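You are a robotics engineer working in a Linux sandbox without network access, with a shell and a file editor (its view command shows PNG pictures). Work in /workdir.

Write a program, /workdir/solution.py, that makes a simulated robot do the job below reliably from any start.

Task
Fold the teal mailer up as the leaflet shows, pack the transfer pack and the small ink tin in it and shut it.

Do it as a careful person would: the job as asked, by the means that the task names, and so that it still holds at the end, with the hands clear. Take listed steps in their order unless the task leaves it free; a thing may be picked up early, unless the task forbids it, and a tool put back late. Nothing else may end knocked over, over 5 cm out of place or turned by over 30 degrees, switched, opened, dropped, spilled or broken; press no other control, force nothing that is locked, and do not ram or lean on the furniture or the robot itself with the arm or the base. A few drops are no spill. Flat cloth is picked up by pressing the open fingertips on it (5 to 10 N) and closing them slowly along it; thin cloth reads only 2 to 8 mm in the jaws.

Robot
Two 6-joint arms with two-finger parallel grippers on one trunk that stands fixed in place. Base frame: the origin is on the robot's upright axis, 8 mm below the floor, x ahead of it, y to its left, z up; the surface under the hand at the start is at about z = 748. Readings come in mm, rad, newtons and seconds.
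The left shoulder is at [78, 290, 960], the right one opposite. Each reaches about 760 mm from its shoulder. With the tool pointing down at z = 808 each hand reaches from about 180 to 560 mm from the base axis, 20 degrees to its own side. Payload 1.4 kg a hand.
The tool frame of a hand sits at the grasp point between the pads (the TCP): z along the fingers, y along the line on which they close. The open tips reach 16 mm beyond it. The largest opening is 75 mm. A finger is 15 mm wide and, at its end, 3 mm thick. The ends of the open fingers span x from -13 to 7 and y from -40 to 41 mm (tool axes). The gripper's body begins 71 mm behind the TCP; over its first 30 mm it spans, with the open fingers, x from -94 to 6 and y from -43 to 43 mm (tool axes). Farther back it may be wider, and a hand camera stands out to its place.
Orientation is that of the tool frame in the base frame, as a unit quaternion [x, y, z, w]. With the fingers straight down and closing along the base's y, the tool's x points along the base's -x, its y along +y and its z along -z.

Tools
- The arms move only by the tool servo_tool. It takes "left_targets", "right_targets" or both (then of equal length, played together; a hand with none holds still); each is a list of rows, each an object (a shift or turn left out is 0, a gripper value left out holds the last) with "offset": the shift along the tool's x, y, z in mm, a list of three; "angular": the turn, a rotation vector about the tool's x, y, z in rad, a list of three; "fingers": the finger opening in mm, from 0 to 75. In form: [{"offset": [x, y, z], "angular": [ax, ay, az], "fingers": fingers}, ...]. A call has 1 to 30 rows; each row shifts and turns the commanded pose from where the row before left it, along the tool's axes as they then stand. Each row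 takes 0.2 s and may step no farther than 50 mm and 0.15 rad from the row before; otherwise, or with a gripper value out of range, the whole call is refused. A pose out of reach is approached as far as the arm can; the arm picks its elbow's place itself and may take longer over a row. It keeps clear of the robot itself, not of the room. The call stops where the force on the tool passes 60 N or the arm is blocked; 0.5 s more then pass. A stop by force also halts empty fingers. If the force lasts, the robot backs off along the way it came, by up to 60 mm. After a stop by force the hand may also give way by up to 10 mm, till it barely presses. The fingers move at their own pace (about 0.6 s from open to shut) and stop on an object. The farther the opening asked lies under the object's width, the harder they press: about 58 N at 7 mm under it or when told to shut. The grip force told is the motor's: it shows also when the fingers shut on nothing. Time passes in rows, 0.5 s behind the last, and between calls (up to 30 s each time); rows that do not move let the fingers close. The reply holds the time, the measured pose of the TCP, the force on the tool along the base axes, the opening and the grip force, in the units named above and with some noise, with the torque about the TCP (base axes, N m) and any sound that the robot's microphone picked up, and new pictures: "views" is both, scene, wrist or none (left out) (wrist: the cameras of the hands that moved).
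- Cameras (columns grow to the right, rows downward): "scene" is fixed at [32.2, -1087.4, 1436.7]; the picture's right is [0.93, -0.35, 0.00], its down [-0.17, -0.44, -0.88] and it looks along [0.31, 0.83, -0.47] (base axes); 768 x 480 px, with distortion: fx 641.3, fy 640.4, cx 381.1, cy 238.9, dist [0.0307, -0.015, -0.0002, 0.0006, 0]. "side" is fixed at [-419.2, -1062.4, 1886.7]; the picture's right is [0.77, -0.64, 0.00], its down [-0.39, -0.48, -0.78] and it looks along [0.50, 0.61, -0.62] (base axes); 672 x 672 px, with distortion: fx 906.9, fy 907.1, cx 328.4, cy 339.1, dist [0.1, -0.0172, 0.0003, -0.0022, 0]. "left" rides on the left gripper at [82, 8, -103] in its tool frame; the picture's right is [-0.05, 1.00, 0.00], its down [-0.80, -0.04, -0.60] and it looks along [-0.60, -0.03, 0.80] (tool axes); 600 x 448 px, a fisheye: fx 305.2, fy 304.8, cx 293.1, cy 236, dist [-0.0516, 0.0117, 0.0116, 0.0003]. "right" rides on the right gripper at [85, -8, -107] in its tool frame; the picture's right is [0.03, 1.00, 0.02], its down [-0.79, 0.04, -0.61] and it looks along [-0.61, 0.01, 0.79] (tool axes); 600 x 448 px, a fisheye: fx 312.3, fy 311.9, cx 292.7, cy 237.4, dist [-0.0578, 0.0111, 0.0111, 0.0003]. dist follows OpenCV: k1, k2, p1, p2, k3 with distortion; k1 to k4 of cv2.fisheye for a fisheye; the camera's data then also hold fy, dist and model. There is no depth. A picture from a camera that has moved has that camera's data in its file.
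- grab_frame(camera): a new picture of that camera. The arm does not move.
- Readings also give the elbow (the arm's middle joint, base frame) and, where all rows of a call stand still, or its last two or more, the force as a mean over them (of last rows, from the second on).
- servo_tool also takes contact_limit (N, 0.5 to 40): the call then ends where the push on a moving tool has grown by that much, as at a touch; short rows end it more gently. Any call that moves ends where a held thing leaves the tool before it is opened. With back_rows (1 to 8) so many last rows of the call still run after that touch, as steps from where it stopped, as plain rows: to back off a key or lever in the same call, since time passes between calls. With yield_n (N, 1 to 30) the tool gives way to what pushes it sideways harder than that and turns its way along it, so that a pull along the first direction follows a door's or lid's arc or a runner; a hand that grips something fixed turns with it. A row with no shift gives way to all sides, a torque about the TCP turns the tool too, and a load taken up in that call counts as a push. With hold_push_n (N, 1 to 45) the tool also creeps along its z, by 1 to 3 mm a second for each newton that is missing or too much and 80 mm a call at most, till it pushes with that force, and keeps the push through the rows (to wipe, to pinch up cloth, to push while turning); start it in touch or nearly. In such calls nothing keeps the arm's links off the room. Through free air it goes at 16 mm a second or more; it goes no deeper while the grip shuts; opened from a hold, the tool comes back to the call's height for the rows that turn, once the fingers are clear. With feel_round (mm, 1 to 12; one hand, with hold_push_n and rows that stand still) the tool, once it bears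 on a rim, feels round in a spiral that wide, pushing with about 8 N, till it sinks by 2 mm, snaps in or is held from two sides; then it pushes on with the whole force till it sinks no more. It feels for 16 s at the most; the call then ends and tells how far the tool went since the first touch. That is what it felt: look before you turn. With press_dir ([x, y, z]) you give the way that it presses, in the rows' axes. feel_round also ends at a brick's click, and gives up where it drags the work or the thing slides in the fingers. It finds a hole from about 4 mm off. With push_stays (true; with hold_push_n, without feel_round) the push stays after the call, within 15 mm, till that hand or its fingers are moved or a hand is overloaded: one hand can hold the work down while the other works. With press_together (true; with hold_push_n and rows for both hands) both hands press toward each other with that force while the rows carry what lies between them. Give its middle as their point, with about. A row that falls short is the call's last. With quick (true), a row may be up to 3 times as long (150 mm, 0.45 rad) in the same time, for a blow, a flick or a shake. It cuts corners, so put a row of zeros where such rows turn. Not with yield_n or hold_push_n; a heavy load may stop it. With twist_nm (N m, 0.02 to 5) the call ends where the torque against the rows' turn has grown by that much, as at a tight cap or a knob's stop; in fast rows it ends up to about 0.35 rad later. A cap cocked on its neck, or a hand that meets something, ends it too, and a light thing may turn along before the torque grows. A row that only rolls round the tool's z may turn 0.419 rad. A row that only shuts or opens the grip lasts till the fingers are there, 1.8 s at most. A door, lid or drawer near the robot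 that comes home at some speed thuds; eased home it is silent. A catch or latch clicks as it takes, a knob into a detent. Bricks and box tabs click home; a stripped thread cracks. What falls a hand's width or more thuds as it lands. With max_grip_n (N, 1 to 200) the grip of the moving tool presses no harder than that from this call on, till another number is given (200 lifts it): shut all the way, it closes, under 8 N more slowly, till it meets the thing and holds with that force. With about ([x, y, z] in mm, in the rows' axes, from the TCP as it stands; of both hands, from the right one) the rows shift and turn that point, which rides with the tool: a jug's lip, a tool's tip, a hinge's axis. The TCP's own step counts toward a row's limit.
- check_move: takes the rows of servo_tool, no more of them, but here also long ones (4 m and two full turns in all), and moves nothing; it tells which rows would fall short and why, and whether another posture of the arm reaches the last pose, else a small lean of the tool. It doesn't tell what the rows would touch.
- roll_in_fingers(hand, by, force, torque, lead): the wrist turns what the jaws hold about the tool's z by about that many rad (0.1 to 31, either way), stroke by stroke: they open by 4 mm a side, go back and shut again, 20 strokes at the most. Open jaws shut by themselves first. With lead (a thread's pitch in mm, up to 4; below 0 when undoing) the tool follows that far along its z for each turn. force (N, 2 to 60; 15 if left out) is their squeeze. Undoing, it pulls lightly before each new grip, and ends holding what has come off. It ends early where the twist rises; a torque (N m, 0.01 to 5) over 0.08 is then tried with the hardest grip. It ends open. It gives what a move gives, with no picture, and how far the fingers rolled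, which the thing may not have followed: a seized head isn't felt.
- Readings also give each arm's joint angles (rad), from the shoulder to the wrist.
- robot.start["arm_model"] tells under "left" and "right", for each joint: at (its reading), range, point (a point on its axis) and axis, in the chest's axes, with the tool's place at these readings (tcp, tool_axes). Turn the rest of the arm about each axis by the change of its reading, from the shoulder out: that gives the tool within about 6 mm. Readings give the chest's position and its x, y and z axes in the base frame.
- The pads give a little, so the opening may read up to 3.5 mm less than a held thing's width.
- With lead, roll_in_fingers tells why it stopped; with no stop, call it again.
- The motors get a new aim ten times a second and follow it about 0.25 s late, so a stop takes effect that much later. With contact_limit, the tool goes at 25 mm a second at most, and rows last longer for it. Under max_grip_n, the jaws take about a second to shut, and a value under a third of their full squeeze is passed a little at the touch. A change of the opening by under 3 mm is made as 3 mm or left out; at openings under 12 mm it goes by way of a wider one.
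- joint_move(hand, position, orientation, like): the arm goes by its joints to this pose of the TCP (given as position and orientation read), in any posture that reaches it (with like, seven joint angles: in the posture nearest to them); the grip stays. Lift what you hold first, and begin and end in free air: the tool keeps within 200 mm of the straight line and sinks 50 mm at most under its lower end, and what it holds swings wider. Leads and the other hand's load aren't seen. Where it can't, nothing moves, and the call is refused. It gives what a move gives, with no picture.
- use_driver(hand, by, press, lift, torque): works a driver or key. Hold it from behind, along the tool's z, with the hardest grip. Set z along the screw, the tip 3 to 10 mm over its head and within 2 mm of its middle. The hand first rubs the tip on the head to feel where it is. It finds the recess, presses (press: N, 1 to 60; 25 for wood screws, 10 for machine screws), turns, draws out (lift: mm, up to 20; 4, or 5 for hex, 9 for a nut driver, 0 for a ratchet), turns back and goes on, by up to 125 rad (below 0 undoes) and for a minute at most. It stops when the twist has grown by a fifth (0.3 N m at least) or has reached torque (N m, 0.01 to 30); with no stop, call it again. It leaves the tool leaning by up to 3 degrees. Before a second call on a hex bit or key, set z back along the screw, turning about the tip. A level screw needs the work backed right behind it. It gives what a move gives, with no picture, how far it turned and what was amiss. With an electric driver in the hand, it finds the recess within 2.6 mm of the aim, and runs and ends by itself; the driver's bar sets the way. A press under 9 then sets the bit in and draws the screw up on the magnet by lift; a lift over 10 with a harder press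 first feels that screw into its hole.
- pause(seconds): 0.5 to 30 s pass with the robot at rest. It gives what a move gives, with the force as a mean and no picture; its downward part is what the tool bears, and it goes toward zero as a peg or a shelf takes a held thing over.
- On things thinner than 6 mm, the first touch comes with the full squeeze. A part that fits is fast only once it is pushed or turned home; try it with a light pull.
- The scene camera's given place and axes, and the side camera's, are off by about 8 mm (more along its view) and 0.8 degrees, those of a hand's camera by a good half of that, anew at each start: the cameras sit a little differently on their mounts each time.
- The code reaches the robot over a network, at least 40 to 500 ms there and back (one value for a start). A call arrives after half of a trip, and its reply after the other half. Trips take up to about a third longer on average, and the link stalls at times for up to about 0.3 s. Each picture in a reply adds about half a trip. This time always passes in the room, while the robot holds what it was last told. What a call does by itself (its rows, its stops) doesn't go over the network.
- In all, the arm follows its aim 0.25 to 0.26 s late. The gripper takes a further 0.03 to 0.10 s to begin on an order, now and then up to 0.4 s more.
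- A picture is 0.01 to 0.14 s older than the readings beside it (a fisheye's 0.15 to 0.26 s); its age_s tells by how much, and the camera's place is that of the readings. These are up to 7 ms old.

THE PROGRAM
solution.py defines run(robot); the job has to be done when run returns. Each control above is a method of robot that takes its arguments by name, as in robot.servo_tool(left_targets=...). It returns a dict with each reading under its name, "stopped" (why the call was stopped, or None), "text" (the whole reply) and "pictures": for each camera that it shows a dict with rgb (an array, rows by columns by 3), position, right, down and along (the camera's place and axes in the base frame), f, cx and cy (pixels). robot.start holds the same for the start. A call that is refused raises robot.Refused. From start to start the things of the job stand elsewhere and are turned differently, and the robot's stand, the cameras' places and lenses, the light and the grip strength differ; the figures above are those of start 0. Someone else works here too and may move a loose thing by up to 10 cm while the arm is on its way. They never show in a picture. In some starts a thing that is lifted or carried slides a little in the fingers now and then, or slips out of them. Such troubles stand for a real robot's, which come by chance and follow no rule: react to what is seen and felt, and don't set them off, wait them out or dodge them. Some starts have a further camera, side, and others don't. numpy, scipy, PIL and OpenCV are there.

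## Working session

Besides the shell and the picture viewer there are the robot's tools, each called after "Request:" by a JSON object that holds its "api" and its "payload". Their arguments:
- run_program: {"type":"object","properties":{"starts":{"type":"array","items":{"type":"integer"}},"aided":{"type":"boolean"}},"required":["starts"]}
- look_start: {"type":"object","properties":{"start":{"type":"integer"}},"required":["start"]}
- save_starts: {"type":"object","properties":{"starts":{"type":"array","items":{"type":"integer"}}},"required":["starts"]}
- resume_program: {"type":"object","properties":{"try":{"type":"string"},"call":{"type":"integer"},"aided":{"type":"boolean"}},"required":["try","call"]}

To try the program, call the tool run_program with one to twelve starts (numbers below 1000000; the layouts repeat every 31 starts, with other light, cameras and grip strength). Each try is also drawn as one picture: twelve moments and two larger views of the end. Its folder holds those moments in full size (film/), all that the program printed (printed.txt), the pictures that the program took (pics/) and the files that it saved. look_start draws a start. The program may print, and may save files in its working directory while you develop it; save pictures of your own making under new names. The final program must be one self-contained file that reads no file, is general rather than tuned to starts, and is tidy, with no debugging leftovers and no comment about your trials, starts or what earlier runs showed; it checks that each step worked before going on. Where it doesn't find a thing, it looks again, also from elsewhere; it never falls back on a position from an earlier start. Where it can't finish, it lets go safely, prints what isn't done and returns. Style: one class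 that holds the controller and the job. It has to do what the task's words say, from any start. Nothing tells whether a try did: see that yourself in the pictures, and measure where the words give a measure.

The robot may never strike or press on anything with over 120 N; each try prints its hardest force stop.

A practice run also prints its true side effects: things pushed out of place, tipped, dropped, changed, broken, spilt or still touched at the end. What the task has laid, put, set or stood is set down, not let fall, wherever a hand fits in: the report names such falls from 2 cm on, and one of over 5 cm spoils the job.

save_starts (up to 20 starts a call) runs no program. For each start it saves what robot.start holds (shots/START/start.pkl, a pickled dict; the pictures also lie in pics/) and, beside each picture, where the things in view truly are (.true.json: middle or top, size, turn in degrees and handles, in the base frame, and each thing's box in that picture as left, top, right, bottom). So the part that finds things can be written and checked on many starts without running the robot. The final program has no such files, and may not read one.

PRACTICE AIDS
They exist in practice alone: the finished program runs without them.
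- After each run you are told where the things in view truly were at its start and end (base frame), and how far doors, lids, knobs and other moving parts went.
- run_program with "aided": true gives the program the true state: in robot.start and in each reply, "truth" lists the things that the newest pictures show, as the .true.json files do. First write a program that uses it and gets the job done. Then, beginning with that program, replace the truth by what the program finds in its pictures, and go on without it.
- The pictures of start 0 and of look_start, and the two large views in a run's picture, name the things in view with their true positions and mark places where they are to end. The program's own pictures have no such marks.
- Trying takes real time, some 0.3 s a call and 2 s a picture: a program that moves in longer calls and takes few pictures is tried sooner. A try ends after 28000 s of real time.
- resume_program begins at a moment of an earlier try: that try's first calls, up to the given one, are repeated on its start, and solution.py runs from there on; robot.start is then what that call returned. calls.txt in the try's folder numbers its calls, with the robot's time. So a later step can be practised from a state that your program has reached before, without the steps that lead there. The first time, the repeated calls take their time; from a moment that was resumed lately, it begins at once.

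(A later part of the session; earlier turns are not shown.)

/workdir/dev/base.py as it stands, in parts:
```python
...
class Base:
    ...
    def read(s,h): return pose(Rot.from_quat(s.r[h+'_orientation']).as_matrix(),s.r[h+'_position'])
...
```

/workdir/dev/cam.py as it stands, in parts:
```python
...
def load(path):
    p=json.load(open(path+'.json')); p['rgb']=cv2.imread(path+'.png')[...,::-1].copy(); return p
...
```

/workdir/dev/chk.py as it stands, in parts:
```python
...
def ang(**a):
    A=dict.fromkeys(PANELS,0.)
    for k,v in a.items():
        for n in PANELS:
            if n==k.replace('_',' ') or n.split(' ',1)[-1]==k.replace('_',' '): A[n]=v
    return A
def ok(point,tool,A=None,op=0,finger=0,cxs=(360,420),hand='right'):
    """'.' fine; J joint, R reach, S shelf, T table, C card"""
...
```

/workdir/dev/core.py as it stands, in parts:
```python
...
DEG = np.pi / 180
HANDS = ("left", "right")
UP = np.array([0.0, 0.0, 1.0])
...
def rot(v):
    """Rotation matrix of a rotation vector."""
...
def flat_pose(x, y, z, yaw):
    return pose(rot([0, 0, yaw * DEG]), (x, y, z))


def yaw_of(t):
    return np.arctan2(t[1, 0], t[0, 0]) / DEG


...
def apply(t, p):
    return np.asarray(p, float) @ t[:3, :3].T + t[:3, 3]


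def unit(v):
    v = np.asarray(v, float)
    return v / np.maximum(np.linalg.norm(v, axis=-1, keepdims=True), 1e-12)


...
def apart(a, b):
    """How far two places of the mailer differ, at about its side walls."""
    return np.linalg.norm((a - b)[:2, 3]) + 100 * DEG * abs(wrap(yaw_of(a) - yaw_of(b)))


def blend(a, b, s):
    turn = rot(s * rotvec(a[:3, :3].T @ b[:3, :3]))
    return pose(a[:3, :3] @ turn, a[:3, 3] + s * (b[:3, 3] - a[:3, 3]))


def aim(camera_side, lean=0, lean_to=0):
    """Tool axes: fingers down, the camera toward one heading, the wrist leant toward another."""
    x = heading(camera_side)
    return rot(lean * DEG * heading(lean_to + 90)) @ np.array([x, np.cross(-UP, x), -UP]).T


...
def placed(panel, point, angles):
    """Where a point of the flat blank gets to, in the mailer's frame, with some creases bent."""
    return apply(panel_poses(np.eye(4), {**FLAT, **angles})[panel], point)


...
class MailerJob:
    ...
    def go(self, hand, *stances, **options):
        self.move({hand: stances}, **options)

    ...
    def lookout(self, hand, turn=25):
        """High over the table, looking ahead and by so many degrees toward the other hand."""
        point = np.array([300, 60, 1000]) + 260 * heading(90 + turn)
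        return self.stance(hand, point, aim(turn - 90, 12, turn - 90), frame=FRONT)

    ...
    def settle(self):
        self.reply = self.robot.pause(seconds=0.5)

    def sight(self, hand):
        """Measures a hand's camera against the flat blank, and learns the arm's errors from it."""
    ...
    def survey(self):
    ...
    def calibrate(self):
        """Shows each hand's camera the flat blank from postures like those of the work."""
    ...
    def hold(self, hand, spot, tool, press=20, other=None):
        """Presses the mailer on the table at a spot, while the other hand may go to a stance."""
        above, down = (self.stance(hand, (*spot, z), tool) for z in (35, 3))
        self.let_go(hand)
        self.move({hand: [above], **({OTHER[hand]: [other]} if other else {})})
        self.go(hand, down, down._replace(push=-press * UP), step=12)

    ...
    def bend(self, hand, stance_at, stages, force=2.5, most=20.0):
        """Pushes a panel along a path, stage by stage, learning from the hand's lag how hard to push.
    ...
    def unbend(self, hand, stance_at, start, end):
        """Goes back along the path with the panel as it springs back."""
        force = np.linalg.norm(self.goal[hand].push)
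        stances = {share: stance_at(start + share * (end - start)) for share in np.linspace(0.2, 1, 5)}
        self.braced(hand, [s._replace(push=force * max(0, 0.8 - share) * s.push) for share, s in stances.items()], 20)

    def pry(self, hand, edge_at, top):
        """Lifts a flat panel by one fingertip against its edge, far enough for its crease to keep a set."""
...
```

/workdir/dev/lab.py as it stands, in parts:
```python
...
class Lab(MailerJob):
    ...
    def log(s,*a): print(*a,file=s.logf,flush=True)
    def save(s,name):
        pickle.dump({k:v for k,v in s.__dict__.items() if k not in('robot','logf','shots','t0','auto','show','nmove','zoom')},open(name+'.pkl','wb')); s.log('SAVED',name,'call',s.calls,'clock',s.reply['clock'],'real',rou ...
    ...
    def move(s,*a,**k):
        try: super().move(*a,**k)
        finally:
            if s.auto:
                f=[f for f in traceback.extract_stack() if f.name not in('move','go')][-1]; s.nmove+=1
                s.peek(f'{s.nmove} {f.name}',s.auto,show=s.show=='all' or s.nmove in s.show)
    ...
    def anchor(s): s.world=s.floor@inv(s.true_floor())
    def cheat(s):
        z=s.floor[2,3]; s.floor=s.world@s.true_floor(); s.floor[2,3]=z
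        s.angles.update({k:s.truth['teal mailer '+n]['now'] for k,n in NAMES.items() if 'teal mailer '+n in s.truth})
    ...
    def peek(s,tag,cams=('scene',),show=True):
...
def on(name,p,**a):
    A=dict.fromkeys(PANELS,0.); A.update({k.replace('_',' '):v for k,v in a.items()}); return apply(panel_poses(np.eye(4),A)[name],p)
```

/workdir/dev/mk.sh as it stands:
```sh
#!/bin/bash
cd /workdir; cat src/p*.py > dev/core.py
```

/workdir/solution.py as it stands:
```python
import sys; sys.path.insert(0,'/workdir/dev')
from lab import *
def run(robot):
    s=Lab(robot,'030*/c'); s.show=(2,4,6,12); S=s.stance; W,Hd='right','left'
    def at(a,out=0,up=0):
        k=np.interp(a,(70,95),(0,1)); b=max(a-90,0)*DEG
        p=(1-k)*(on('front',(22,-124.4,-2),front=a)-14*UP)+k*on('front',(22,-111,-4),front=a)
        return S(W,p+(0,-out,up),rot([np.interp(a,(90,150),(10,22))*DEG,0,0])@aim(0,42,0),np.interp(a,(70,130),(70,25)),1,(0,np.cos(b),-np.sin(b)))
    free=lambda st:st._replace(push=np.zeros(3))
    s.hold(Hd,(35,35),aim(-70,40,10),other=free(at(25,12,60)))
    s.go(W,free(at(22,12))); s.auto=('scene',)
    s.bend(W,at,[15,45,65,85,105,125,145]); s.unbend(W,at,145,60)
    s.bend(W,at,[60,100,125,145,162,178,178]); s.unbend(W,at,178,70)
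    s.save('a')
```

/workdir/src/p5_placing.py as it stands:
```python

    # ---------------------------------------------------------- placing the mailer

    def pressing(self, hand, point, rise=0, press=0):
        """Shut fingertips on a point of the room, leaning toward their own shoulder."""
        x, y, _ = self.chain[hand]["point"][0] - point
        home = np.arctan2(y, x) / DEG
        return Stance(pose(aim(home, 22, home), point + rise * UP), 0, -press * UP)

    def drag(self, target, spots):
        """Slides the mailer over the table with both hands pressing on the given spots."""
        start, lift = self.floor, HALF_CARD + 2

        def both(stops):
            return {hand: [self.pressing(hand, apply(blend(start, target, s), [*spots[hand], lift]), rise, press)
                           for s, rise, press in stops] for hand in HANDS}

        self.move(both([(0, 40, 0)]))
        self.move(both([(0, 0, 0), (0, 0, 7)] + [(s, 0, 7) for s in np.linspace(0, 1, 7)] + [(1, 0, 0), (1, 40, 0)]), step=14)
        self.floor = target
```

```bash
cd /workdir && cp solution.py dev/x_front2.py
python3 - <<'E'
import json,glob
for n in range(31):
    T={}
    for f in glob.glob(f'/workdir/shots/{n}/**/*.true.json',recursive=True):
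        d=json.load(open(f)); d=d if isinstance(d,list) else d.get('things',d)
        for t in d: T[t['name']]=t
    m=T['teal mailer']; print(n,[round(x) for x in m['centre'][:2]],round(m['yaw']),end=' | ')
E
```

```text
0 [518, 23] 156 | 1 [438, 12] -17 | 2 [375, 119] -89 | 3 [486, 78] 172 | 4 [416, 43] -126 | 5 [382, 22] -63 | 6 [461, -16] -38 | 7 [435, -64] -138 | 8 [378, -43] -82 | 9 [436, 75] 167 | 10 [499, 16] 21 | 11 [355, 25] 166 | 12 [480, 30] -135 | 13 [373, -79] -34 | 14 [460, -176] 0 | 15 [477, -197] 61 | 16 [393, -168] -118 | 17 [428, -88] -150 | 18 [427, 128] -60 | 19 [359, 18] 146 | 20 [537, 21] 37 | 21 [361, 62] -112 | 22 [412, -23] -178 | 23 [471, -239] -23 | 24 [456, 92] -140 | 25 [427, -24] -39 | 26 [305, -17] -81 | 27 [345, -260] -110 | 28 [435, -56] -133 | 29 [347, -114] -125 | 30 [391, -66] -61 | 
```

```bash
cd /workdir && python3 - <<'E'
s=open('src/p5_placing.py').read()
a=s.index("    def drag(")
s=s[:a]+'''    def drag(self, target, spots):
        """Slides the mailer over the table with both hands pressing on the given spots."""
        def at(hand, share, rise=0, press=0, pull=0):
            here, ahead = (apply(blend(self.floor, target, s), [*spots[hand], 3.5]) for s in (share, share + 0.01))
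            stance = self.pressing(hand, here, rise, press)
            return stance._replace(push=stance.push + pull * unit(ahead - here))

        self.move({hand: [at(hand, 0, 40)] for hand in HANDS})
        self.move({hand: [at(hand, 0), at(hand, 0, 0, 4.5), *[at(hand, s, 0, 4.5, 2.5) for s in np.linspace(0, 1, 7)],
                          at(hand, 1, 0, 4.5, 2.5), at(hand, 1, 0, 4.5), at(hand, 1), at(hand, 1, 40)]
                   for hand in HANDS}, step=14)
        self.floor = target
'''
open('src/p5_placing.py','w').write(s)
E
cat > solution.py <<'E'
import sys; sys.path.insert(0,'/workdir/dev')
from lab import *
def run(robot):
    s=Lab(robot); S=s.stance; W,Hd='right','left'
    s.survey(); s.peek('s',show=False); s.anchor()
    for k in range(3):
        t=flat_pose(385,0,s.floor[2,3],-90)
        if apart(t,s.floor)<15: break
        s.drag(t,{'left':(-135,0),'right':(135,0)})
        s.move({h:[s.lookout(h,30)] for h in HANDS}); s.settle(); s.placements.append([*t[:2,3],yaw_of(t)])
        s.log([s.sight(h) for h in HANDS],s.floor[:3,3],yaw_of(s.floor))
    s.calibrate(); s.peek('c',show=False); s.anchor(); s.save('flat')
    s.hold(Hd,(20,-10),aim(-90,25,0))
    for ear,y,top in(('right front ear',-90,178),('right back ear',90,135)):
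        s.pry(W,lambda a:placed(ear,(157,y,0),{ear:a}),75); s.peek('pry',show=False)
        def at(a):
            k=np.interp(a,(70,95),(0,1)); b=max(a-90,0)*DEG
            p=(1-k)*(placed(ear,(157,y,-2),{ear:a})-14*UP)+k*placed(ear,(143,y,-4),{ear:a})
            return S(W,p,rot([0,np.interp(a,(90,150),(10,22))*DEG,0])@aim(-90,8,-90),np.interp(a,(70,130),(70,25)),-1,(-np.cos(b),0,-np.sin(b)))
        s.go(W,at(15)._replace(push=np.zeros(3)))
        s.bend(W,at,[15,50,85,120,(120+top)/2,top,top],force=1.5); s.peek(f'top {np.linalg.norm(s.goal[W].push):.1f}',(W,)); s.unbend(W,at,top,50); s.peek('rest',(W,))
        s.go(W,S(W,(170,y,90),aim(-90,8,-90),60),S(W,(170,90,90),aim(-90,8,-90),60))
E
python3 dev/dry.py n
```

```text
dry ok
```

Request:
{"api": "run_program", "payload": {"starts": [39,4,5,21], "aided": true}}

```text
start 39: the program ran to its end; ended at 168 s after 116 calls; force stops 0; side effects: order box is still touched; picture: runs/034_start39/film.png
truly, at the start (base frame, mm): teal mailer middle [378.0, -43.0, 740.0], turned -82.0 degrees; transfer pack middle [332.0, 269.0, 748.0], turned -17.0 degrees; teal mailer inside top [382.0, -43.0, 742.0], turned -82.0 degrees; small ink tin middle [333.0, -390.0, 749.0], turned 147.0 degrees; teal mailer right front ear middle [304.0, -182.0, 740.0], turned to -0.0 degrees (shut 90.0, open 0.0); teal mailer left outer wall middle [361.0, 90.0, 740.0], turned to 0.0 degrees (shut 90.0, open 0.0); teal mailer left wall top middle [356.0, 125.0, 740.0], turned to 0.0 degrees (shut 90.0, open 0.0); teal mailer left front ear middle [271.0, 71.0, 740.0], turned to -0.0 degrees (shut 90.0, open 0.0); teal mailer right outer wall middle [396.0, -177.0, 740.0], turned to 0.0 degrees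 (shut 90.0, open 0.0); teal mailer right wall top middle [401.0, -212.0, 740.0], turned to 0.0 degrees (shut 90.0, open 0.0); teal mailer left inner wall middle [352.0, 159.0, 740.0], turned to 0.0 degrees (shut 90.0, open 0.0); teal mailer right inner wall middle [405.0, -246.0, 740.0], turned to 0.0 degrees (shut 90.0, open 0.0); teal mailer left back ear middle [453.0, 95.0, 740.0], turned to 0.0 degrees (shut 90.0, open 0.0); teal mailer front wall middle [286.0, -56.0, 740.0], turned to 0.0 degrees (shut 90.0, open 0.0); teal mailer right back ear middle [486.0, -158.0, 740.0], turned to 0.0 degrees (shut 90.0, open 0.0); teal mailer back wall middle [471.0, -31.0, 740.0], turned to -0.0 degrees (shut 90.0, open 0.0)
truly, at the end (base frame, mm): teal mailer middle [387.0, -25.0, 740.0], turned -86.0 degrees; transfer pack middle [332.0, 269.0, 748.0], turned -17.0 degrees; teal mailer inside top [391.0, -25.0, 742.0], turned -86.0 degrees; small ink tin middle [333.0, -390.0, 749.0], turned 147.0 degrees; teal mailer front wall middle [294.0, -32.0, 741.0], turned to 0.0 degrees (shut 90.0, open 0.0); teal mailer right back ear middle [486.0, -125.0, 767.0], turned to 74.5 degrees (shut 90.0, open 0.0); teal mailer left outer wall middle [377.0, 109.0, 740.0], turned to 0.0 degrees (shut 90.0, open 0.0); teal mailer back wall middle [480.0, -18.0, 740.0], turned to -0.0 degrees (shut 90.0, open 0.0); teal mailer left front ear middle [286.0, 95.0, 741.0], turned to 0.0 degrees (shut 90.0, open 0.0); teal mailer right wall top middle [400.0, -195.0, 741.0], turned to 0.2 degrees (shut 90.0, open 0.0); teal mailer right inner wall middle [402.0, -229.0, 741.0], turned to -0.0 degrees (shut 90.0, open 0.0); teal mailer left back ear middle [469.0, 109.0, 741.0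], turned to 0.0 degrees (shut 90.0, open 0.0); teal mailer right outer wall middle [397.0, -160.0, 740.0], turned to -0.0 degrees (shut 90.0, open 0.0); teal mailer left wall top middle [374.0, 144.0, 741.0], turned to 0.2 degrees (shut 90.0, open 0.0); teal mailer right lid wing middle [580.0, -126.0, 741.0], turned to 0.0 degrees (shut 90.0, open 0.0); teal mailer right front ear middle [303.0, -133.0, 768.0], turned to 87.3 degrees (shut 90.0, open 0.0)
truly, parts that move: teal mailer right front ear turns from 90 (shut) to 0 (open) degrees: -0 at the start, -0 to 172 on the way, 87.3 at the end; teal mailer left outer wall turns from 90 (shut) to 0 (open) degrees: 0 at the start, 0 to 0 on the way, 0 at the end; teal mailer left wall top turns from 90 (shut) to 0 (open) degrees: 0 at the start, 0 to 0.2 on the way, 0.2 at the end; teal mailer left front ear turns from 90 (shut) to 0 (open) degrees: -0 at the start, -0 to -0 on the way, 0 at the end; teal mailer right outer wall turns from 90 (shut) to 0 (open) degrees: 0 at the start, 0 to 0 on the way, -0 at the end; teal mailer right wall top turns from 90 (shut) to 0 (open) degrees: 0 at the start, 0 to 0.2 on the way, 0.2 at the end; teal mailer left inner wall turns from 90 (shut) to 0 (open) degrees: 0 at the start, 0 to 0 on the way, 0 at the end; teal mailer right inner wall turns from 90 (shut) to 0 (open) degrees: 0 at the start, 0 to 0 on the way, -0 at the end

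start 4: the program ran to its end; ended at 207 s after 116 calls; force stops 0; side effects: order box is still touched; picture: runs/034_start4/film.png
truly, at the start (base frame, mm): teal mailer middle [416.0, 43.0, 743.0], turned -126.0 degrees; transfer pack middle [372.0, 454.0, 751.0], turned 76.0 degrees; teal mailer inside top [419.0, 40.0, 744.0], turned -126.0 degrees; small ink tin middle [420.0, -245.0, 751.0], turned 98.0 degrees; teal mailer right wall top middle [317.0, -95.0, 743.0], turned to 0.0 degrees (shut 90.0, open 0.0); teal mailer right outer wall middle [337.0, -67.0, 743.0], turned to 0.0 degrees (shut 90.0, open 0.0); teal mailer right inner wall middle [297.0, -123.0, 743.0], turned to 0.0 degrees (shut 90.0, open 0.0); teal mailer left front ear middle [415.0, 200.0, 743.0], turned to -0.0 degrees (shut 90.0, open 0.0); teal mailer right front ear middle [267.0, -7.0, 743.0], turned to -0.0 degrees (shut 90.0, open 0.0); teal mailer right back ear middle [416.0, -114.0, 743.0], turned to 0.0 degrees (shut 90.0, open 0.0); teal mailer front wall middle [340.0, 97.0, 743.0], turned to 0.0 degrees (shut 90.0, open 0.0); teal mailer left outer wall middle [494.0, 152.0, 743.0], turned to 0.0 degrees (shut 90.0, open 0.0); teal mailer back wall middle [491.0, -12.0, 743.0], turned to -0.0 degrees (shut 90.0, open 0.0); teal mailer left wall top middle [515.0, 181.0, 743.0], turned to 0.0 degrees (shut 90.0, open 0.0); teal mailer right lid wing middle [499.0, -159.0, 743.0], turned to 0.0 degrees (shut 90.0, open 0.0); teal mailer left inner wall middle [535.0, 209.0, 743.0], turned to 0.0 degrees (shut 90.0, open 0.0)
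truly, at the end (base frame, mm): teal mailer middle [398.0, 9.0, 743.0], turned -95.0 degrees; transfer pack middle [372.0, 454.0, 751.0], turned 76.0 degrees; teal mailer inside top [402.0, 8.0, 744.0], turned -95.0 degrees; small ink tin middle [426.0, -255.0, 751.0], turned 94.0 degrees; teal mailer front wall middle [306.0, 17.0, 743.0], turned to 0.0 degrees (shut 90.0, open 0.0); teal mailer right back ear middle [480.0, -106.0, 769.0], turned to 76.4 degrees (shut 90.0, open 0.0); teal mailer left outer wall middle [410.0, 143.0, 743.0], turned to 0.0 degrees (shut 90.0, open 0.0); teal mailer back wall middle [491.0, 0.0, 743.0], turned to -0.0 degrees (shut 90.0, open 0.0); teal mailer left front ear middle [318.0, 144.0, 743.0], turned to 0.0 degrees (shut 90.0, open 0.0); teal mailer right wall top middle [383.0, -161.0, 743.0], turned to 0.1 degrees (shut 90.0, open 0.0); teal mailer right outer wall middle [386.0, -126.0, 743.0], turned to 0.0 degrees (shut 90.0, open 0.0); teal mailer right inner wall middle [380.0, -195.0, 743.0], turned to -0.0 degrees (shut 90.0, open 0.0); teal mailer left wall top middle [413.0, 178.0, 743.0], turned to 0.1 degrees (shut 90.0, open 0.0); teal mailer left back ear middle [501.0, 127.0, 743.0], turned to 0.0 degrees (shut 90.0, open 0.0); teal mailer right front ear middle [298.0, -81.0, 770.0], turned to 93.4 degrees (shut 90.0, open 0.0); teal mailer right lid wing middle [572.0, -123.0, 743.0], turned to 0.0 degrees (shut 90.0, open 0.0)
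truly, parts that move: teal mailer right wall top turns from 90 (shut) to 0 (open) degrees: 0 at the start, 0 to 0.1 on the way, 0.1 at the end; teal mailer right outer wall turns from 90 (shut) to 0 (open) degrees: 0 at the start, 0 to 0 on the way, 0 at the end; teal mailer right inner wall turns from 90 (shut) to 0 (open) degrees: 0 at the start, 0 to 0 on the way, -0 at the end; teal mailer left front ear turns from 90 (shut) to 0 (open) degrees: -0 at the start, -0 to -0 on the way, 0 at the end; teal mailer right front ear turns from 90 (shut) to 0 (open) degrees: -0 at the start, -0 to 172 on the way, 93.4 at the end; teal mailer right back ear turns from 90 (shut) to 0 (open) degrees: 0 at the start, 0 to 136 on the way, 76.4 at the end; teal mailer front wall turns from 90 (shut) to 0 (open) degrees: 0 at the start, 0 to 0 on the way, 0 at the end; teal mailer left outer wall turns from 90 (shut) to 0 (open) degrees: 0 at the start, 0 to 0 on the way, 0 at the end

start 5: the program crashed; ended at 165 s after 100 calls; force stops 0; side effects: order box is still touched; picture: runs/034_start5/film.png
truly, at the start (base frame, mm): teal mailer middle [382.0, 22.0, 749.0], turned -63.0 degrees; transfer pack middle [348.0, 388.0, 756.0], turned -78.0 degrees; teal mailer inside top [386.0, 23.0, 751.0], turned -63.0 degrees; small ink tin middle [290.0, -232.0, 757.0], turned 47.0 degrees; teal mailer right front ear middle [358.0, -133.0, 749.0], turned to -0.0 degrees (shut 90.0, open 0.0); teal mailer front wall middle [300.0, -20.0, 749.0], turned to 0.0 degrees (shut 90.0, open 0.0); teal mailer left back ear middle [407.0, 177.0, 749.0], turned to 0.0 degrees (shut 90.0, open 0.0); teal mailer left inner wall middle [290.0, 204.0, 749.0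], turned to 0.0 degrees (shut 90.0, open 0.0); teal mailer left wall top middle [306.0, 173.0, 749.0], turned to 0.0 degrees (shut 90.0, open 0.0); teal mailer left outer wall middle [322.0, 142.0, 749.0], turned to 0.0 degrees (shut 90.0, open 0.0); teal mailer right outer wall middle [443.0, -99.0, 749.0], turned to 0.0 degrees (shut 90.0, open 0.0); teal mailer left lid wing middle [496.0, 208.0, 749.0], turned to 0.0 degrees (shut 90.0, open 0.0); teal mailer right wall top middle [459.0, -130.0, 749.0], turned to 0.0 degrees (shut 90.0, open 0.0); teal mailer right inner wall middle [474.0, -161.0, 749.0], turned to 0.0 degrees (shut 90.0, open 0.0); teal mailer left front ear middle [243.0, 94.0, 749.0], turned to -0.0 degrees (shut 90.0, open 0.0); teal mailer right back ear middle [522.0, -51.0, 749.0], turned to 0.0 degrees (shut 90.0, open 0.0)
truly, at the end (base frame, mm): teal mailer middle [384.0, 16.0, 749.0], turned -66.0 degrees; transfer pack middle [348.0, 388.0, 756.0], turned -78.0 degrees; teal mailer inside top [387.0, 18.0, 751.0], turned -66.0 degrees; small ink tin middle [290.0, -232.0, 757.0], turned 47.0 degrees; teal mailer right front ear middle [339.0, -110.0, 777.0], turned to 95.8 degrees (shut 90.0, open 0.0); teal mailer front wall middle [299.0, -21.0, 749.0], turned to 0.0 degrees (shut 90.0, open 0.0); teal mailer left outer wall middle [329.0, 140.0, 749.0], turned to 0.0 degrees (shut 90.0, open 0.0); teal mailer right outer wall middle [438.0, -107.0, 749.0], turned to -0.0 degrees (shut 90.0, open 0.0); teal mailer back wall middle [469.0, 54.0, 749.0], turned to -0.0 degrees (shut 90.0, open 0.0); teal mailer right wall top middle [453.0, -139.0, 749.0], turned to 0.2 degrees (shut 90.0, open 0.0); teal mailer left front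 ear middle [248.0, 96.0, 749.0], turned to 0.0 degrees (shut 90.0, open 0.0); teal mailer left wall top middle [315.0, 172.0, 749.0], turned to 0.2 degrees (shut 90.0, open 0.0); teal mailer right inner wall middle [466.0, -170.0, 749.0], turned to -0.0 degrees (shut 90.0, open 0.0); teal mailer left back ear middle [416.0, 170.0, 749.0], turned to 0.0 degrees (shut 90.0, open 0.0); teal mailer left inner wall middle [301.0, 203.0, 749.0], turned to 0.0 degrees (shut 90.0, open 0.0); teal mailer right back ear middle [519.0, -63.0, 749.0], turned to 0.0 degrees (shut 90.0, open 0.0)
truly, parts that move: teal mailer right front ear turns from 90 (shut) to 0 (open) degrees: -0 at the start, -0 to 172 on the way, 95.8 at the end; teal mailer front wall turns from 90 (shut) to 0 (open) degrees: 0 at the start, 0 to 0 on the way, 0 at the end; teal mailer left back ear turns from 90 (shut) to 0 (open) degrees: 0 at the start, 0 to 0 on the way, 0 at the end; teal mailer left inner wall turns from 90 (shut) to 0 (open) degrees: 0 at the start, 0 to 0 on the way, 0 at the end; teal mailer left wall top turns from 90 (shut) to 0 (open) degrees: 0 at the start, 0 to 0.2 on the way, 0.2 at the end; teal mailer left outer wall turns from 90 (shut) to 0 (open) degrees: 0 at the start, 0 to 0 on the way, 0 at the end; teal mailer right outer wall turns from 90 (shut) to 0 (open) degrees: 0 at the start, 0 to 0 on the way, -0 at the end; teal mailer left lid wing turns from 90 (shut) to 0 (open) degrees: 0 at the start, 0 to 0 on the way, 0 at the end
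Traceback (most recent call last):
  File "solution.py", line 22, in run
    s.go(W,S(W,(170,y,90),aim(-90,8,-90),60),S(W,(170,90,90),aim(-90,8,-90),60))
    ~~~~^^^^^^^^^^^^^^^^^^^^^^^^^^^^^^^^^^^^^^^^^^^^^^^^^^^^^^^^^^^^^^^^^^^^^^^^
  File "/workdir/dev/core.py", line 551, in go
    self.move({hand: stances}, **options)
    ~~~~~~~~~^^^^^^^^^^^^^^^^^^^^^^^^^^^^
  File "/workdir/dev/lab.py", line 32, in move
    try: super().move(*a,**k)
         ~~~~~~~~~~~~^^^^^^^^
  File "/workdir/dev/core.py", line 538, in move
    plans = {hand: self.plan(hand, stances[1:]) for hand, stances in dense.items()}
                   ~~~~~~~~~^^^^^^^^^^^^^^^^^^^
  File "/workdir/dev/core.py", line 515, in plan
    raise RuntimeError(f"the {hand} hand can't reach {stance.pose[:3, 3].round()}")
RuntimeError: the right hand can't reach [519. -94. 841.]

start 21: the program crashed; ended at 138 s after 88 calls; force stops 0; side effects: order box is still touched; picture: runs/034_start21/film.png
truly, at the start (base frame, mm): teal mailer middle [361.0, 62.0, 744.0], turned -112.0 degrees; transfer pack middle [441.0, 485.0, 751.0], turned 160.0 degrees; teal mailer inside top [364.0, 60.0, 745.0], turned -112.0 degrees; small ink tin middle [376.0, -254.0, 752.0], turned -18.0 degrees; teal mailer right outer wall middle [309.0, -63.0, 744.0], turned to 0.0 degrees (shut 90.0, open 0.0); teal mailer right wall top middle [296.0, -95.0, 744.0], turned to 0.0 degrees (shut 90.0, open 0.0); teal mailer left front ear middle [324.0, 214.0, 744.0], turned to -0.0 degrees (shut 90.0, open 0.0); teal mailer right inner wall middle [283.0, -127.0, 744.0], turned to 0.0 degrees (shut 90.0, open 0.0); teal mailer right back ear middle [397.0, -91.0, 744.0], turned to 0.0 degrees (shut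 90.0, open 0.0); teal mailer left wall top middle [425.0, 219.0, 744.0], turned to 0.0 degrees (shut 90.0, open 0.0); teal mailer left inner wall middle [438.0, 251.0, 744.0], turned to 0.0 degrees (shut 90.0, open 0.0); teal mailer right front ear middle [228.0, -21.0, 744.0], turned to -0.0 degrees (shut 90.0, open 0.0); teal mailer left outer wall middle [412.0, 187.0, 744.0], turned to 0.0 degrees (shut 90.0, open 0.0); teal mailer back wall middle [447.0, 27.0, 744.0], turned to -0.0 degrees (shut 90.0, open 0.0); teal mailer right lid wing middle [488.0, -115.0, 744.0], turned to 0.0 degrees (shut 90.0, open 0.0); teal mailer front wall middle [275.0, 97.0, 744.0], turned to 0.0 degrees (shut 90.0, open 0.0)
truly, at the end (base frame, mm): teal mailer middle [365.0, 54.0, 744.0], turned -109.0 degrees; transfer pack middle [441.0, 485.0, 751.0], turned 160.0 degrees; teal mailer inside top [369.0, 52.0, 745.0], turned -109.0 degrees; small ink tin middle [376.0, -254.0, 752.0], turned -18.0 degrees; teal mailer right front ear middle [236.0, -36.0, 744.0], turned to 0.0 degrees (shut 90.0, open 0.0); teal mailer front wall middle [277.0, 84.0, 744.0], turned to 0.0 degrees (shut 90.0, open 0.0); teal mailer right outer wall middle [320.0, -74.0, 744.0], turned to 0.0 degrees (shut 90.0, open 0.0); teal mailer right wall top middle [308.0, -107.0, 744.0], turned to 0.3 degrees (shut 90.0, open 0.0); teal mailer left outer wall middle [410.0, 181.0, 744.0], turned to 0.0 degrees (shut 90.0, open 0.0); teal mailer back wall middle [453.0, 23.0, 744.0], turned to 0.0 degrees (shut 90.0, open 0.0); teal mailer right inner wall middle [297.0, -139.0, 744.0], turned to -0.0 degrees (shut 90.0, open 0.0); teal mailer left front ear middle [321.0, 204.0, 744.0], turned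 to 0.0 degrees (shut 90.0, open 0.0); teal mailer left wall top middle [421.0, 214.0, 744.0], turned to 0.2 degrees (shut 90.0, open 0.0); teal mailer left back ear middle [494.0, 143.0, 744.0], turned to 0.0 degrees (shut 90.0, open 0.0); teal mailer left inner wall middle [433.0, 246.0, 744.0], turned to 0.0 degrees (shut 90.0, open 0.0); teal mailer right back ear middle [409.0, -97.0, 744.0], turned to 0.0 degrees (shut 90.0, open 0.0)
truly, parts that move: teal mailer right outer wall turns from 90 (shut) to 0 (open) degrees: 0 at the start, 0 to 0 on the way, 0 at the end; teal mailer right wall top turns from 90 (shut) to 0 (open) degrees: 0 at the start, 0 to 0.3 on the way, 0.3 at the end; teal mailer left front ear turns from 90 (shut) to 0 (open) degrees: -0 at the start, -0 to -0 on the way, 0 at the end; teal mailer right inner wall turns from 90 (shut) to 0 (open) degrees: 0 at the start, 0 to 0 on the way, -0 at the end; teal mailer right back ear turns from 90 (shut) to 0 (open) degrees: 0 at the start, 0 to 0 on the way, 0 at the end; teal mailer left wall top turns from 90 (shut) to 0 (open) degrees: 0 at the start, 0 to 0.2 on the way, 0.2 at the end; teal mailer left inner wall turns from 90 (shut) to 0 (open) degrees: 0 at the start, 0 to 0 on the way, 0 at the end; teal mailer right front ear turns from 90 (shut) to 0 (open) degrees: -0 at the start, -0 to -0 on the way, 0 at the end
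Traceback (most recent call last):
  File "solution.py", line 15, in run
    s.pry(W,lambda a:placed(ear,(157,y,0),{ear:a}),75); s.peek('pry',show=False)
    ~~~~~^^^^^^^^^^^^^^^^^^^^^^^^^^^^^^^^^^^^^^^^^^^^^
  File "/workdir/dev/core.py", line 726, in pry
    self.go(hand, at(0, 4, 3), at(0, 4, down=2), step=10)
    ~~~~~~~^^^^^^^^^^^^^^^^^^^^^^^^^^^^^^^^^^^^^^^^^^^^^^
  File "/workdir/dev/core.py", line 551, in go
    self.move({hand: stances}, **options)
    ~~~~~~~~~^^^^^^^^^^^^^^^^^^^^^^^^^^^^
  File "/workdir/dev/lab.py", line 32, in move
    try: super().move(*a,**k)
         ~~~~~~~~~~~~^^^^^^^^
  File "/workdir/dev/core.py", line 548, in move
    raise RuntimeError(f"a move was cut short ({trouble})")
RuntimeError: a move was cut short (["right hand out of reach, approached as far as the arm can: row 3 (row 3: the arm would meet the robot's body; short by 6.0 mm and 0.0 rad)"])
```

```bash
cd /workdir && ./L 4 | sed -E 's/ l\[[^r]*r\[/ r[/'
```

```text
/workdir/runs/034_start21
s | | r[480 119 254] e[0 -1 -2] f[0 -2 -1]
[True, True] [354.5 57.5 743.9] -110.88038125737512
[True, True] [355.6 54.8 743.9] -109.97340384079064
[True, True] [356.8 52.5 743.8] -109.17205111279931
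c | | box[-1 2 -1] r[344 83 253] e[0 1 -2] f[-1 0 -1]
SAVED flat call 84 clock 128.1 real 101
    try: super().move(*a,**k)
         ~~~~~~~~~~~~^^^^^^^^
  File "/workdir/dev/core.py", line 548, in move
    raise RuntimeError(f"a move was cut short ({trouble})")
RuntimeError: a move was cut short (["right hand out of reach, approached as far as the arm can: row 3 (row 3: the arm would meet the robot's body; short by 6.0 mm and 0.0 rad)"])
/workdir/runs/034_start39
s | | r[369 -137 255] e[-1 0 -3] f[-1 -1 -1]
[True, True] [373.1 -38.3 741.4] -83.69556802251331
[True, True] [376.1 -31.1 741.3] -84.76267615537004
[True, True] [376.9 -28.3 741.2] -85.56749837287875
c | | box[4 0 0] yaw-1 r[270 -80 256] e[1 1 -1] f[0 1 -1]
SAVED flat call 84 clock 121.2 real 87
pry | Rfe=33 | box[0 0 -1] r[131 -91 33] e[1 -1 -1] f[-1 -1 1] w60
top 6.3 | Rfe=172 | box[0 0 -1] r[50 -91 12] e[5 -1 2] f[4 1 14] w25
rest | Rfe=95 | box[0 0 -1] r[105 -90 33] e[1 0 -1] f[0 0 1] w70
pry | Rbe=34 Rfe=87 | box[0 0 -1] r[130 90 34] e[0 0 0] f[-1 3 0] w60
top 2.2 | Rbe=138 Rfe=87 | box[0 0 -1] r[58 87 34] e[-2 -3 -4] f[2 -3 2] w26
rest | Rbe=74 | box[0 0 -1] r[105 89 33] e[1 -1 -1] f[-1 6 -1] w70
/workdir/runs/034_start4
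s | | r[456 174 254] e[2 -1 -1] f[0 -2 -2]
[True, True] [399.5 17. 745.2] -110.556409833541
[True, True] [397.2 9.2 745.2] -101.87661457031044
[True, True] [392. 4.7 745.2] -96.84226820329745
c | | box[4 4 1] r[313 -36 256] e[-3 0 1] f[-1 1 0]
SAVED flat call 84 clock 149.6 real 106
pry | Rfe=34 | box[0 0 0] r[128 -90 36] e[-2 0 2] f[-2 1 -1] w60
top 4.6 | Rfe=172 | box[0 0 0] r[46 -89 13] e[0 1 3] f[1 1 7] w24
rest | Rfe=97 | box[0 0 0] r[102 -91 37] e[-2 -1 2] f[-2 2 -1] w70
pry | Rbe=31 Rfe=93 | box[0 0 0] r[128 89 32] e[-2 -1 -1] f[-1 4 -1] w60
top 3.1 | Rbe=136 Rfe=93 | box[0 0 0] r[55 90 39] e[-5 0 1] f[-1 2 0] w24
rest | Rbe=76 | box[0 0 0] r[102 90 33] e[-2 0 -2] f[-3 6 -1] w70
/workdir/runs/034_start5
s | | r[367 -280 250] e[1 0 -2] f[-2 -1 0]
[True, True] [367.3 25.1 748.8] -63.88431949593306
[True, True] [367.4 23.2 749. ] -64.8752828640877
[True, True] [368. 21.8 749.1] -65.86563208900193
c | | box[3 1 -2] yaw-1 r[274 -176 250] e[0 0 0] f[-1 0 -1]
SAVED flat call 84 clock 137.3 real 97
pry | Rfe=33 | box[0 0 0] r[130 -90 33] e[0 0 0] f[-1 1 1] w60
top 4.6 | Rfe=172 | box[0 0 0] r[47 -91 12] e[2 -1 2] f[2 -1 9] w25
rest | Rfe=96 | box[0 0 0] r[105 -89 34] e[1 1 0] f[0 0 2] w70
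    plans = {hand: self.plan(hand, stances[1:]) for hand, stances in dense.items()}
                   ~~~~~~~~~^^^^^^^^^^^^^^^^^^^
  File "/workdir/dev/core.py", line 515, in plan
    raise RuntimeError(f"the {hand} hand can't reach {stance.pose[:3, 3].round()}")
RuntimeError: the right hand can't reach [519. -94. 841.]
```

```bash
cd /workdir && cp solution.py dev/x_ear.py
cat > solution.py <<'E'
import sys; sys.path.insert(0,'/workdir/dev')
from lab import *
def run(robot):
    s=Lab(robot,'034_start39/flat'); S=s.stance; W='right'; sg=-1
    for name,t,op,pr in[('vert',aim(-90),0,4),('vert open',aim(-90),30,4),('vert 10N',aim(-90),0,10),('away15',aim(-20,15,160),0,4),('cam45',aim(-20,45,-20),0,4),('cam10',aim(-90,10,-90),0,4),('side20',aim(-90,20,0),0,4),('cam20 open',aim(-90,20,-90),30,4)]:
        P=lambda x,z,p=0,f=0:S(W,(x,30,z),t,op,0,(f,0,-p))
        s.go(W,P(0,40)); s.go(W,P(0,3),P(0,3,pr),P(sg*15,3,pr,sg*pr*.5),P(sg*30,3,pr,sg*pr*.5),step=10); s.peek(name,(W,),False)
        s.go(W,P(sg*30,3),P(sg*30,40)); s.peek('up',(W,),False); s.cheat(); sg=-sg
E
python3 dev/dry.py
```

```text
UNREACH right [-22.5  30.   40. ] [0.69, 1.19, 0.71, 1.31, 1.58, 0.3]
RuntimeError("the right hand can't reach [405.  -0. 783.]") [('run', 7), ('go', 551), ('move', 32), ('move', 538), ('p2', 39), ('plan', 515)]
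```

Request:
{"api": "resume_program", "payload": {"try": "034_start39", "call": 84, "aided": true}}

```text
start 39: the program crashed; ended at 141 s after 15 calls; force stops 0; side effects: none; picture: runs/035_start39/film.png
truly, at the start (base frame, mm): teal mailer middle [378.0, -43.0, 740.0], turned -82.0 degrees; transfer pack middle [332.0, 269.0, 748.0], turned -17.0 degrees; teal mailer inside top [382.0, -43.0, 742.0], turned -82.0 degrees; small ink tin middle [333.0, -390.0, 749.0], turned 147.0 degrees; teal mailer right front ear middle [304.0, -182.0, 740.0], turned to -0.0 degrees (shut 90.0, open 0.0); teal mailer left outer wall middle [361.0, 90.0, 740.0], turned to 0.0 degrees (shut 90.0, open 0.0); teal mailer left wall top middle [356.0, 125.0, 740.0], turned to 0.0 degrees (shut 90.0, open 0.0); teal mailer left front ear middle [271.0, 71.0, 740.0], turned to -0.0 degrees (shut 90.0, open 0.0); teal mailer right outer wall middle [396.0, -177.0, 740.0], turned to 0.0 degrees (shut 90.0, open 0.0); teal mailer right wall top middle [401.0, -212.0, 740.0], turned to 0.0 degrees (shut 90.0, open 0.0); teal mailer left inner wall middle [352.0, 159.0, 740.0], turned to 0.0 degrees (shut 90.0, open 0.0); teal mailer right inner wall middle [405.0, -246.0, 740.0], turned to 0.0 degrees (shut 90.0, open 0.0); teal mailer left back ear middle [453.0, 95.0, 740.0], turned to 0.0 degrees (shut 90.0, open 0.0); teal mailer front wall middle [286.0, -56.0, 740.0], turned to 0.0 degrees (shut 90.0, open 0.0); teal mailer right back ear middle [486.0, -158.0, 740.0], turned to 0.0 degrees (shut 90.0, open 0.0); teal mailer back wall middle [471.0, -31.0, 740.0], turned to -0.0 degrees (shut 90.0, open 0.0)
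truly, at the end (base frame, mm): teal mailer middle [386.0, -19.0, 740.0], turned -86.0 degrees; transfer pack middle [332.0, 269.0, 748.0], turned -17.0 degrees; teal mailer inside top [390.0, -19.0, 742.0], turned -86.0 degrees; small ink tin middle [333.0, -390.0, 749.0], turned 147.0 degrees; teal mailer back wall middle [479.0, -12.0, 741.0], turned to 0.0 degrees (shut 90.0, open 0.0); teal mailer left outer wall middle [376.0, 116.0, 741.0], turned to 0.0 degrees (shut 90.0, open 0.0); teal mailer left back ear middle [468.0, 115.0, 741.0], turned to 0.0 degrees (shut 90.0, open 0.0); teal mailer front wall middle [293.0, -26.0, 741.0], turned to 0.0 degrees (shut 90.0, open 0.0); teal mailer left wall top middle [373.0, 150.0, 741.0], turned to 0.2 degrees (shut 90.0, open 0.0); teal mailer lid middle [570.0, -6.0, 741.0], turned to -0.0 degrees (shut 90.0, open 0.0); teal mailer left front ear middle [285.0, 101.0, 741.0], turned to 0.0 degrees (shut 90.0, open 0.0); teal mailer right outer wall middle [396.0, -154.0, 741.0], turned to 0.0 degrees (shut 90.0, open 0.0); teal mailer right back ear middle [487.0, -139.0, 741.0], turned to 0.0 degrees (shut 90.0, open 0.0); teal mailer left lid wing middle [562.0, 110.0, 741.0], turned to 0.0 degrees (shut 90.0, open 0.0); teal mailer left inner wall middle [371.0, 185.0, 741.0], turned to 0.0 degrees (shut 90.0, open 0.0); teal mailer right front ear middle [304.0, -153.0, 741.0], turned to 0.0 degrees (shut 90.0, open 0.0)
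truly, parts that move: teal mailer right front ear turns from 90 (shut) to 0 (open) degrees: -0 at the start, -0 to -0 on the way, 0 at the end; teal mailer left outer wall turns from 90 (shut) to 0 (open) degrees: 0 at the start, 0 to 0 on the way, 0 at the end; teal mailer left wall top turns from 90 (shut) to 0 (open) degrees: 0 at the start, 0 to 0.2 on the way, 0.2 at the end; teal mailer left front ear turns from 90 (shut) to 0 (open) degrees: -0 at the start, -0 to -0 on the way, 0 at the end; teal mailer right outer wall turns from 90 (shut) to 0 (open) degrees: 0 at the start, 0 to 0 on the way, 0 at the end; teal mailer right wall top turns from 90 (shut) to 0 (open) degrees: 0 at the start, 0 to 0.2 on the way, 0.2 at the end; teal mailer left inner wall turns from 90 (shut) to 0 (open) degrees: 0 at the start, 0 to 0 on the way, 0 at the end; teal mailer right inner wall turns from 90 (shut) to 0 (open) degrees: 0 at the start, 0 to 0 on the way, 0 at the end
Traceback (most recent call last):
  File "solution.py", line 7, in run
    s.go(W,P(0,40)); s.go(W,P(0,3),P(0,3,pr),P(sg*15,3,pr,sg*pr*.5),P(sg*30,3,pr,sg*pr*.5),step=10); s.peek(name,(W,),False)
    ~~~~^^^^^^^^^^^
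  File "/workdir/dev/core.py", line 551, in go
    self.move({hand: stances}, **options)
    ~~~~~~~~~^^^^^^^^^^^^^^^^^^^^^^^^^^^^
  File "/workdir/dev/lab.py", line 32, in move
    try: super().move(*a,**k)
         ~~~~~~~~~~~~^^^^^^^^
  File "/workdir/dev/core.py", line 538, in move
    plans = {hand: self.plan(hand, stances[1:]) for hand, stances in dense.items()}
                   ~~~~~~~~~^^^^^^^^^^^^^^^^^^^
  File "/workdir/dev/core.py", line 515, in plan
    raise RuntimeError(f"the {hand} hand can't reach {stance.pose[:3, 3].round()}")
RuntimeError: the right hand can't reach [404.   2. 783.]
```

```bash
cd /workdir && ./L | sed -E 's/ l\[[^r]*r\[/ r[/' | grep -v ^up
```

```text
/workdir/runs/035_start39
vert | | box[-5 -1 -1] r[-30 29 2] e[0 -1 -1] f[5 -5 4]
vert open | | box[4 0 -1] r[30 32 2] e[0 2 -1] f[-3 3 2] w30
vert 10N | | box[-5 0 -1] r[-31 27 1] e[-1 -3 -2] f[5 -4 8]
    plans = {hand: self.plan(hand, stances[1:]) for hand, stances in dense.items()}
                   ~~~~~~~~~^^^^^^^^^^^^^^^^^^^
  File "/workdir/dev/core.py", line 515, in plan
    raise RuntimeError(f"the {hand} hand can't reach {stance.pose[:3, 3].round()}")
RuntimeError: the right hand can't reach [404.   2. 783.]
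```

```bash
cd /workdir
cat > /tmp/t.py <<'E'
import sys; sys.path.insert(0,'/workdir/dev')
from chk import *
cx=(360,390,410)
for lc in(8,15,20,25): print('pry',lc,[ok((x,190,z),rot([0,lo*DEG,0])@aim(-90,lc,-90),None,op,-1,cx) for x,z,lo,op in((150,0,6,60),(150,40,6,60),(100,50,10,70),(50,10,22,25))])
for lc in(10,15,20):
    print('crank',lc,[ok(on('right wing',(125,190,0),back=b,lid=l,right_wing=90),rot([(b+l)*DEG,0,0])@aim(-90,lc,-90),cxs=cx) for b,l in((0,0),(30,10),(45,15),(55,18),(65,20),(75,25))])
for cam in(-90,-60,0):
  for b,ln,hd in((20,62,10),(30,72,15),(45,75,20),(70,70,25),(90,60,25),(120,55,15),(150,50,0),(172,45,0)):
    p=on('lid',(60,150,-4),back=b); t=rot([0,0,hd*DEG])@aim(cam,ln,0)
    print((cam,b),ok(p,t,ang(back=b,wing=90),cxs=cx),end=' ')
  print()
E
python3 /tmp/t.py
```

```text
pry 8 ['.RR', '.RR', 'RRR', '.RR']
pry 15 ['..R', '..R', '.RR', '..R']
pry 20 ['...', '...', '..R', '...']
pry 25 ['...', '...', '...', '...']
crank 10 ['RRR', '...', '...', '...', 'J4J4J4', 'J4J4J4']
crank 15 ['.RR', '...', '...', 'J4J4J4', 'J4J4J4', 'J4J4J4']
crank 20 ['..R', '...', '...', 'J4J4J4', 'J4J4J4', 'J4J4J4']
(-90, 20) .RR (-90, 30) RRR (-90, 45) RRR (-90, 70) RRR (-90, 90) .RR (-90, 120) ... (-90, 150) ... (-90, 172) ... 
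(-60, 20) C(Rw2)RR (-60, 30) RRR (-60, 45) RRR (-60, 70) RRR (-60, 90) .RR (-60, 120) ... (-60, 150) ... (-60, 172) ... 
(0, 20) TC(Rw2)TC(Rw2)TC(Rw2) (0, 30) TRR (0, 45) RRR (0, 70) J6RR (0, 90) C(tuck-2)C(tuck-2)J4 (0, 120) ... (0, 150) ... (0, 172) ... 
```

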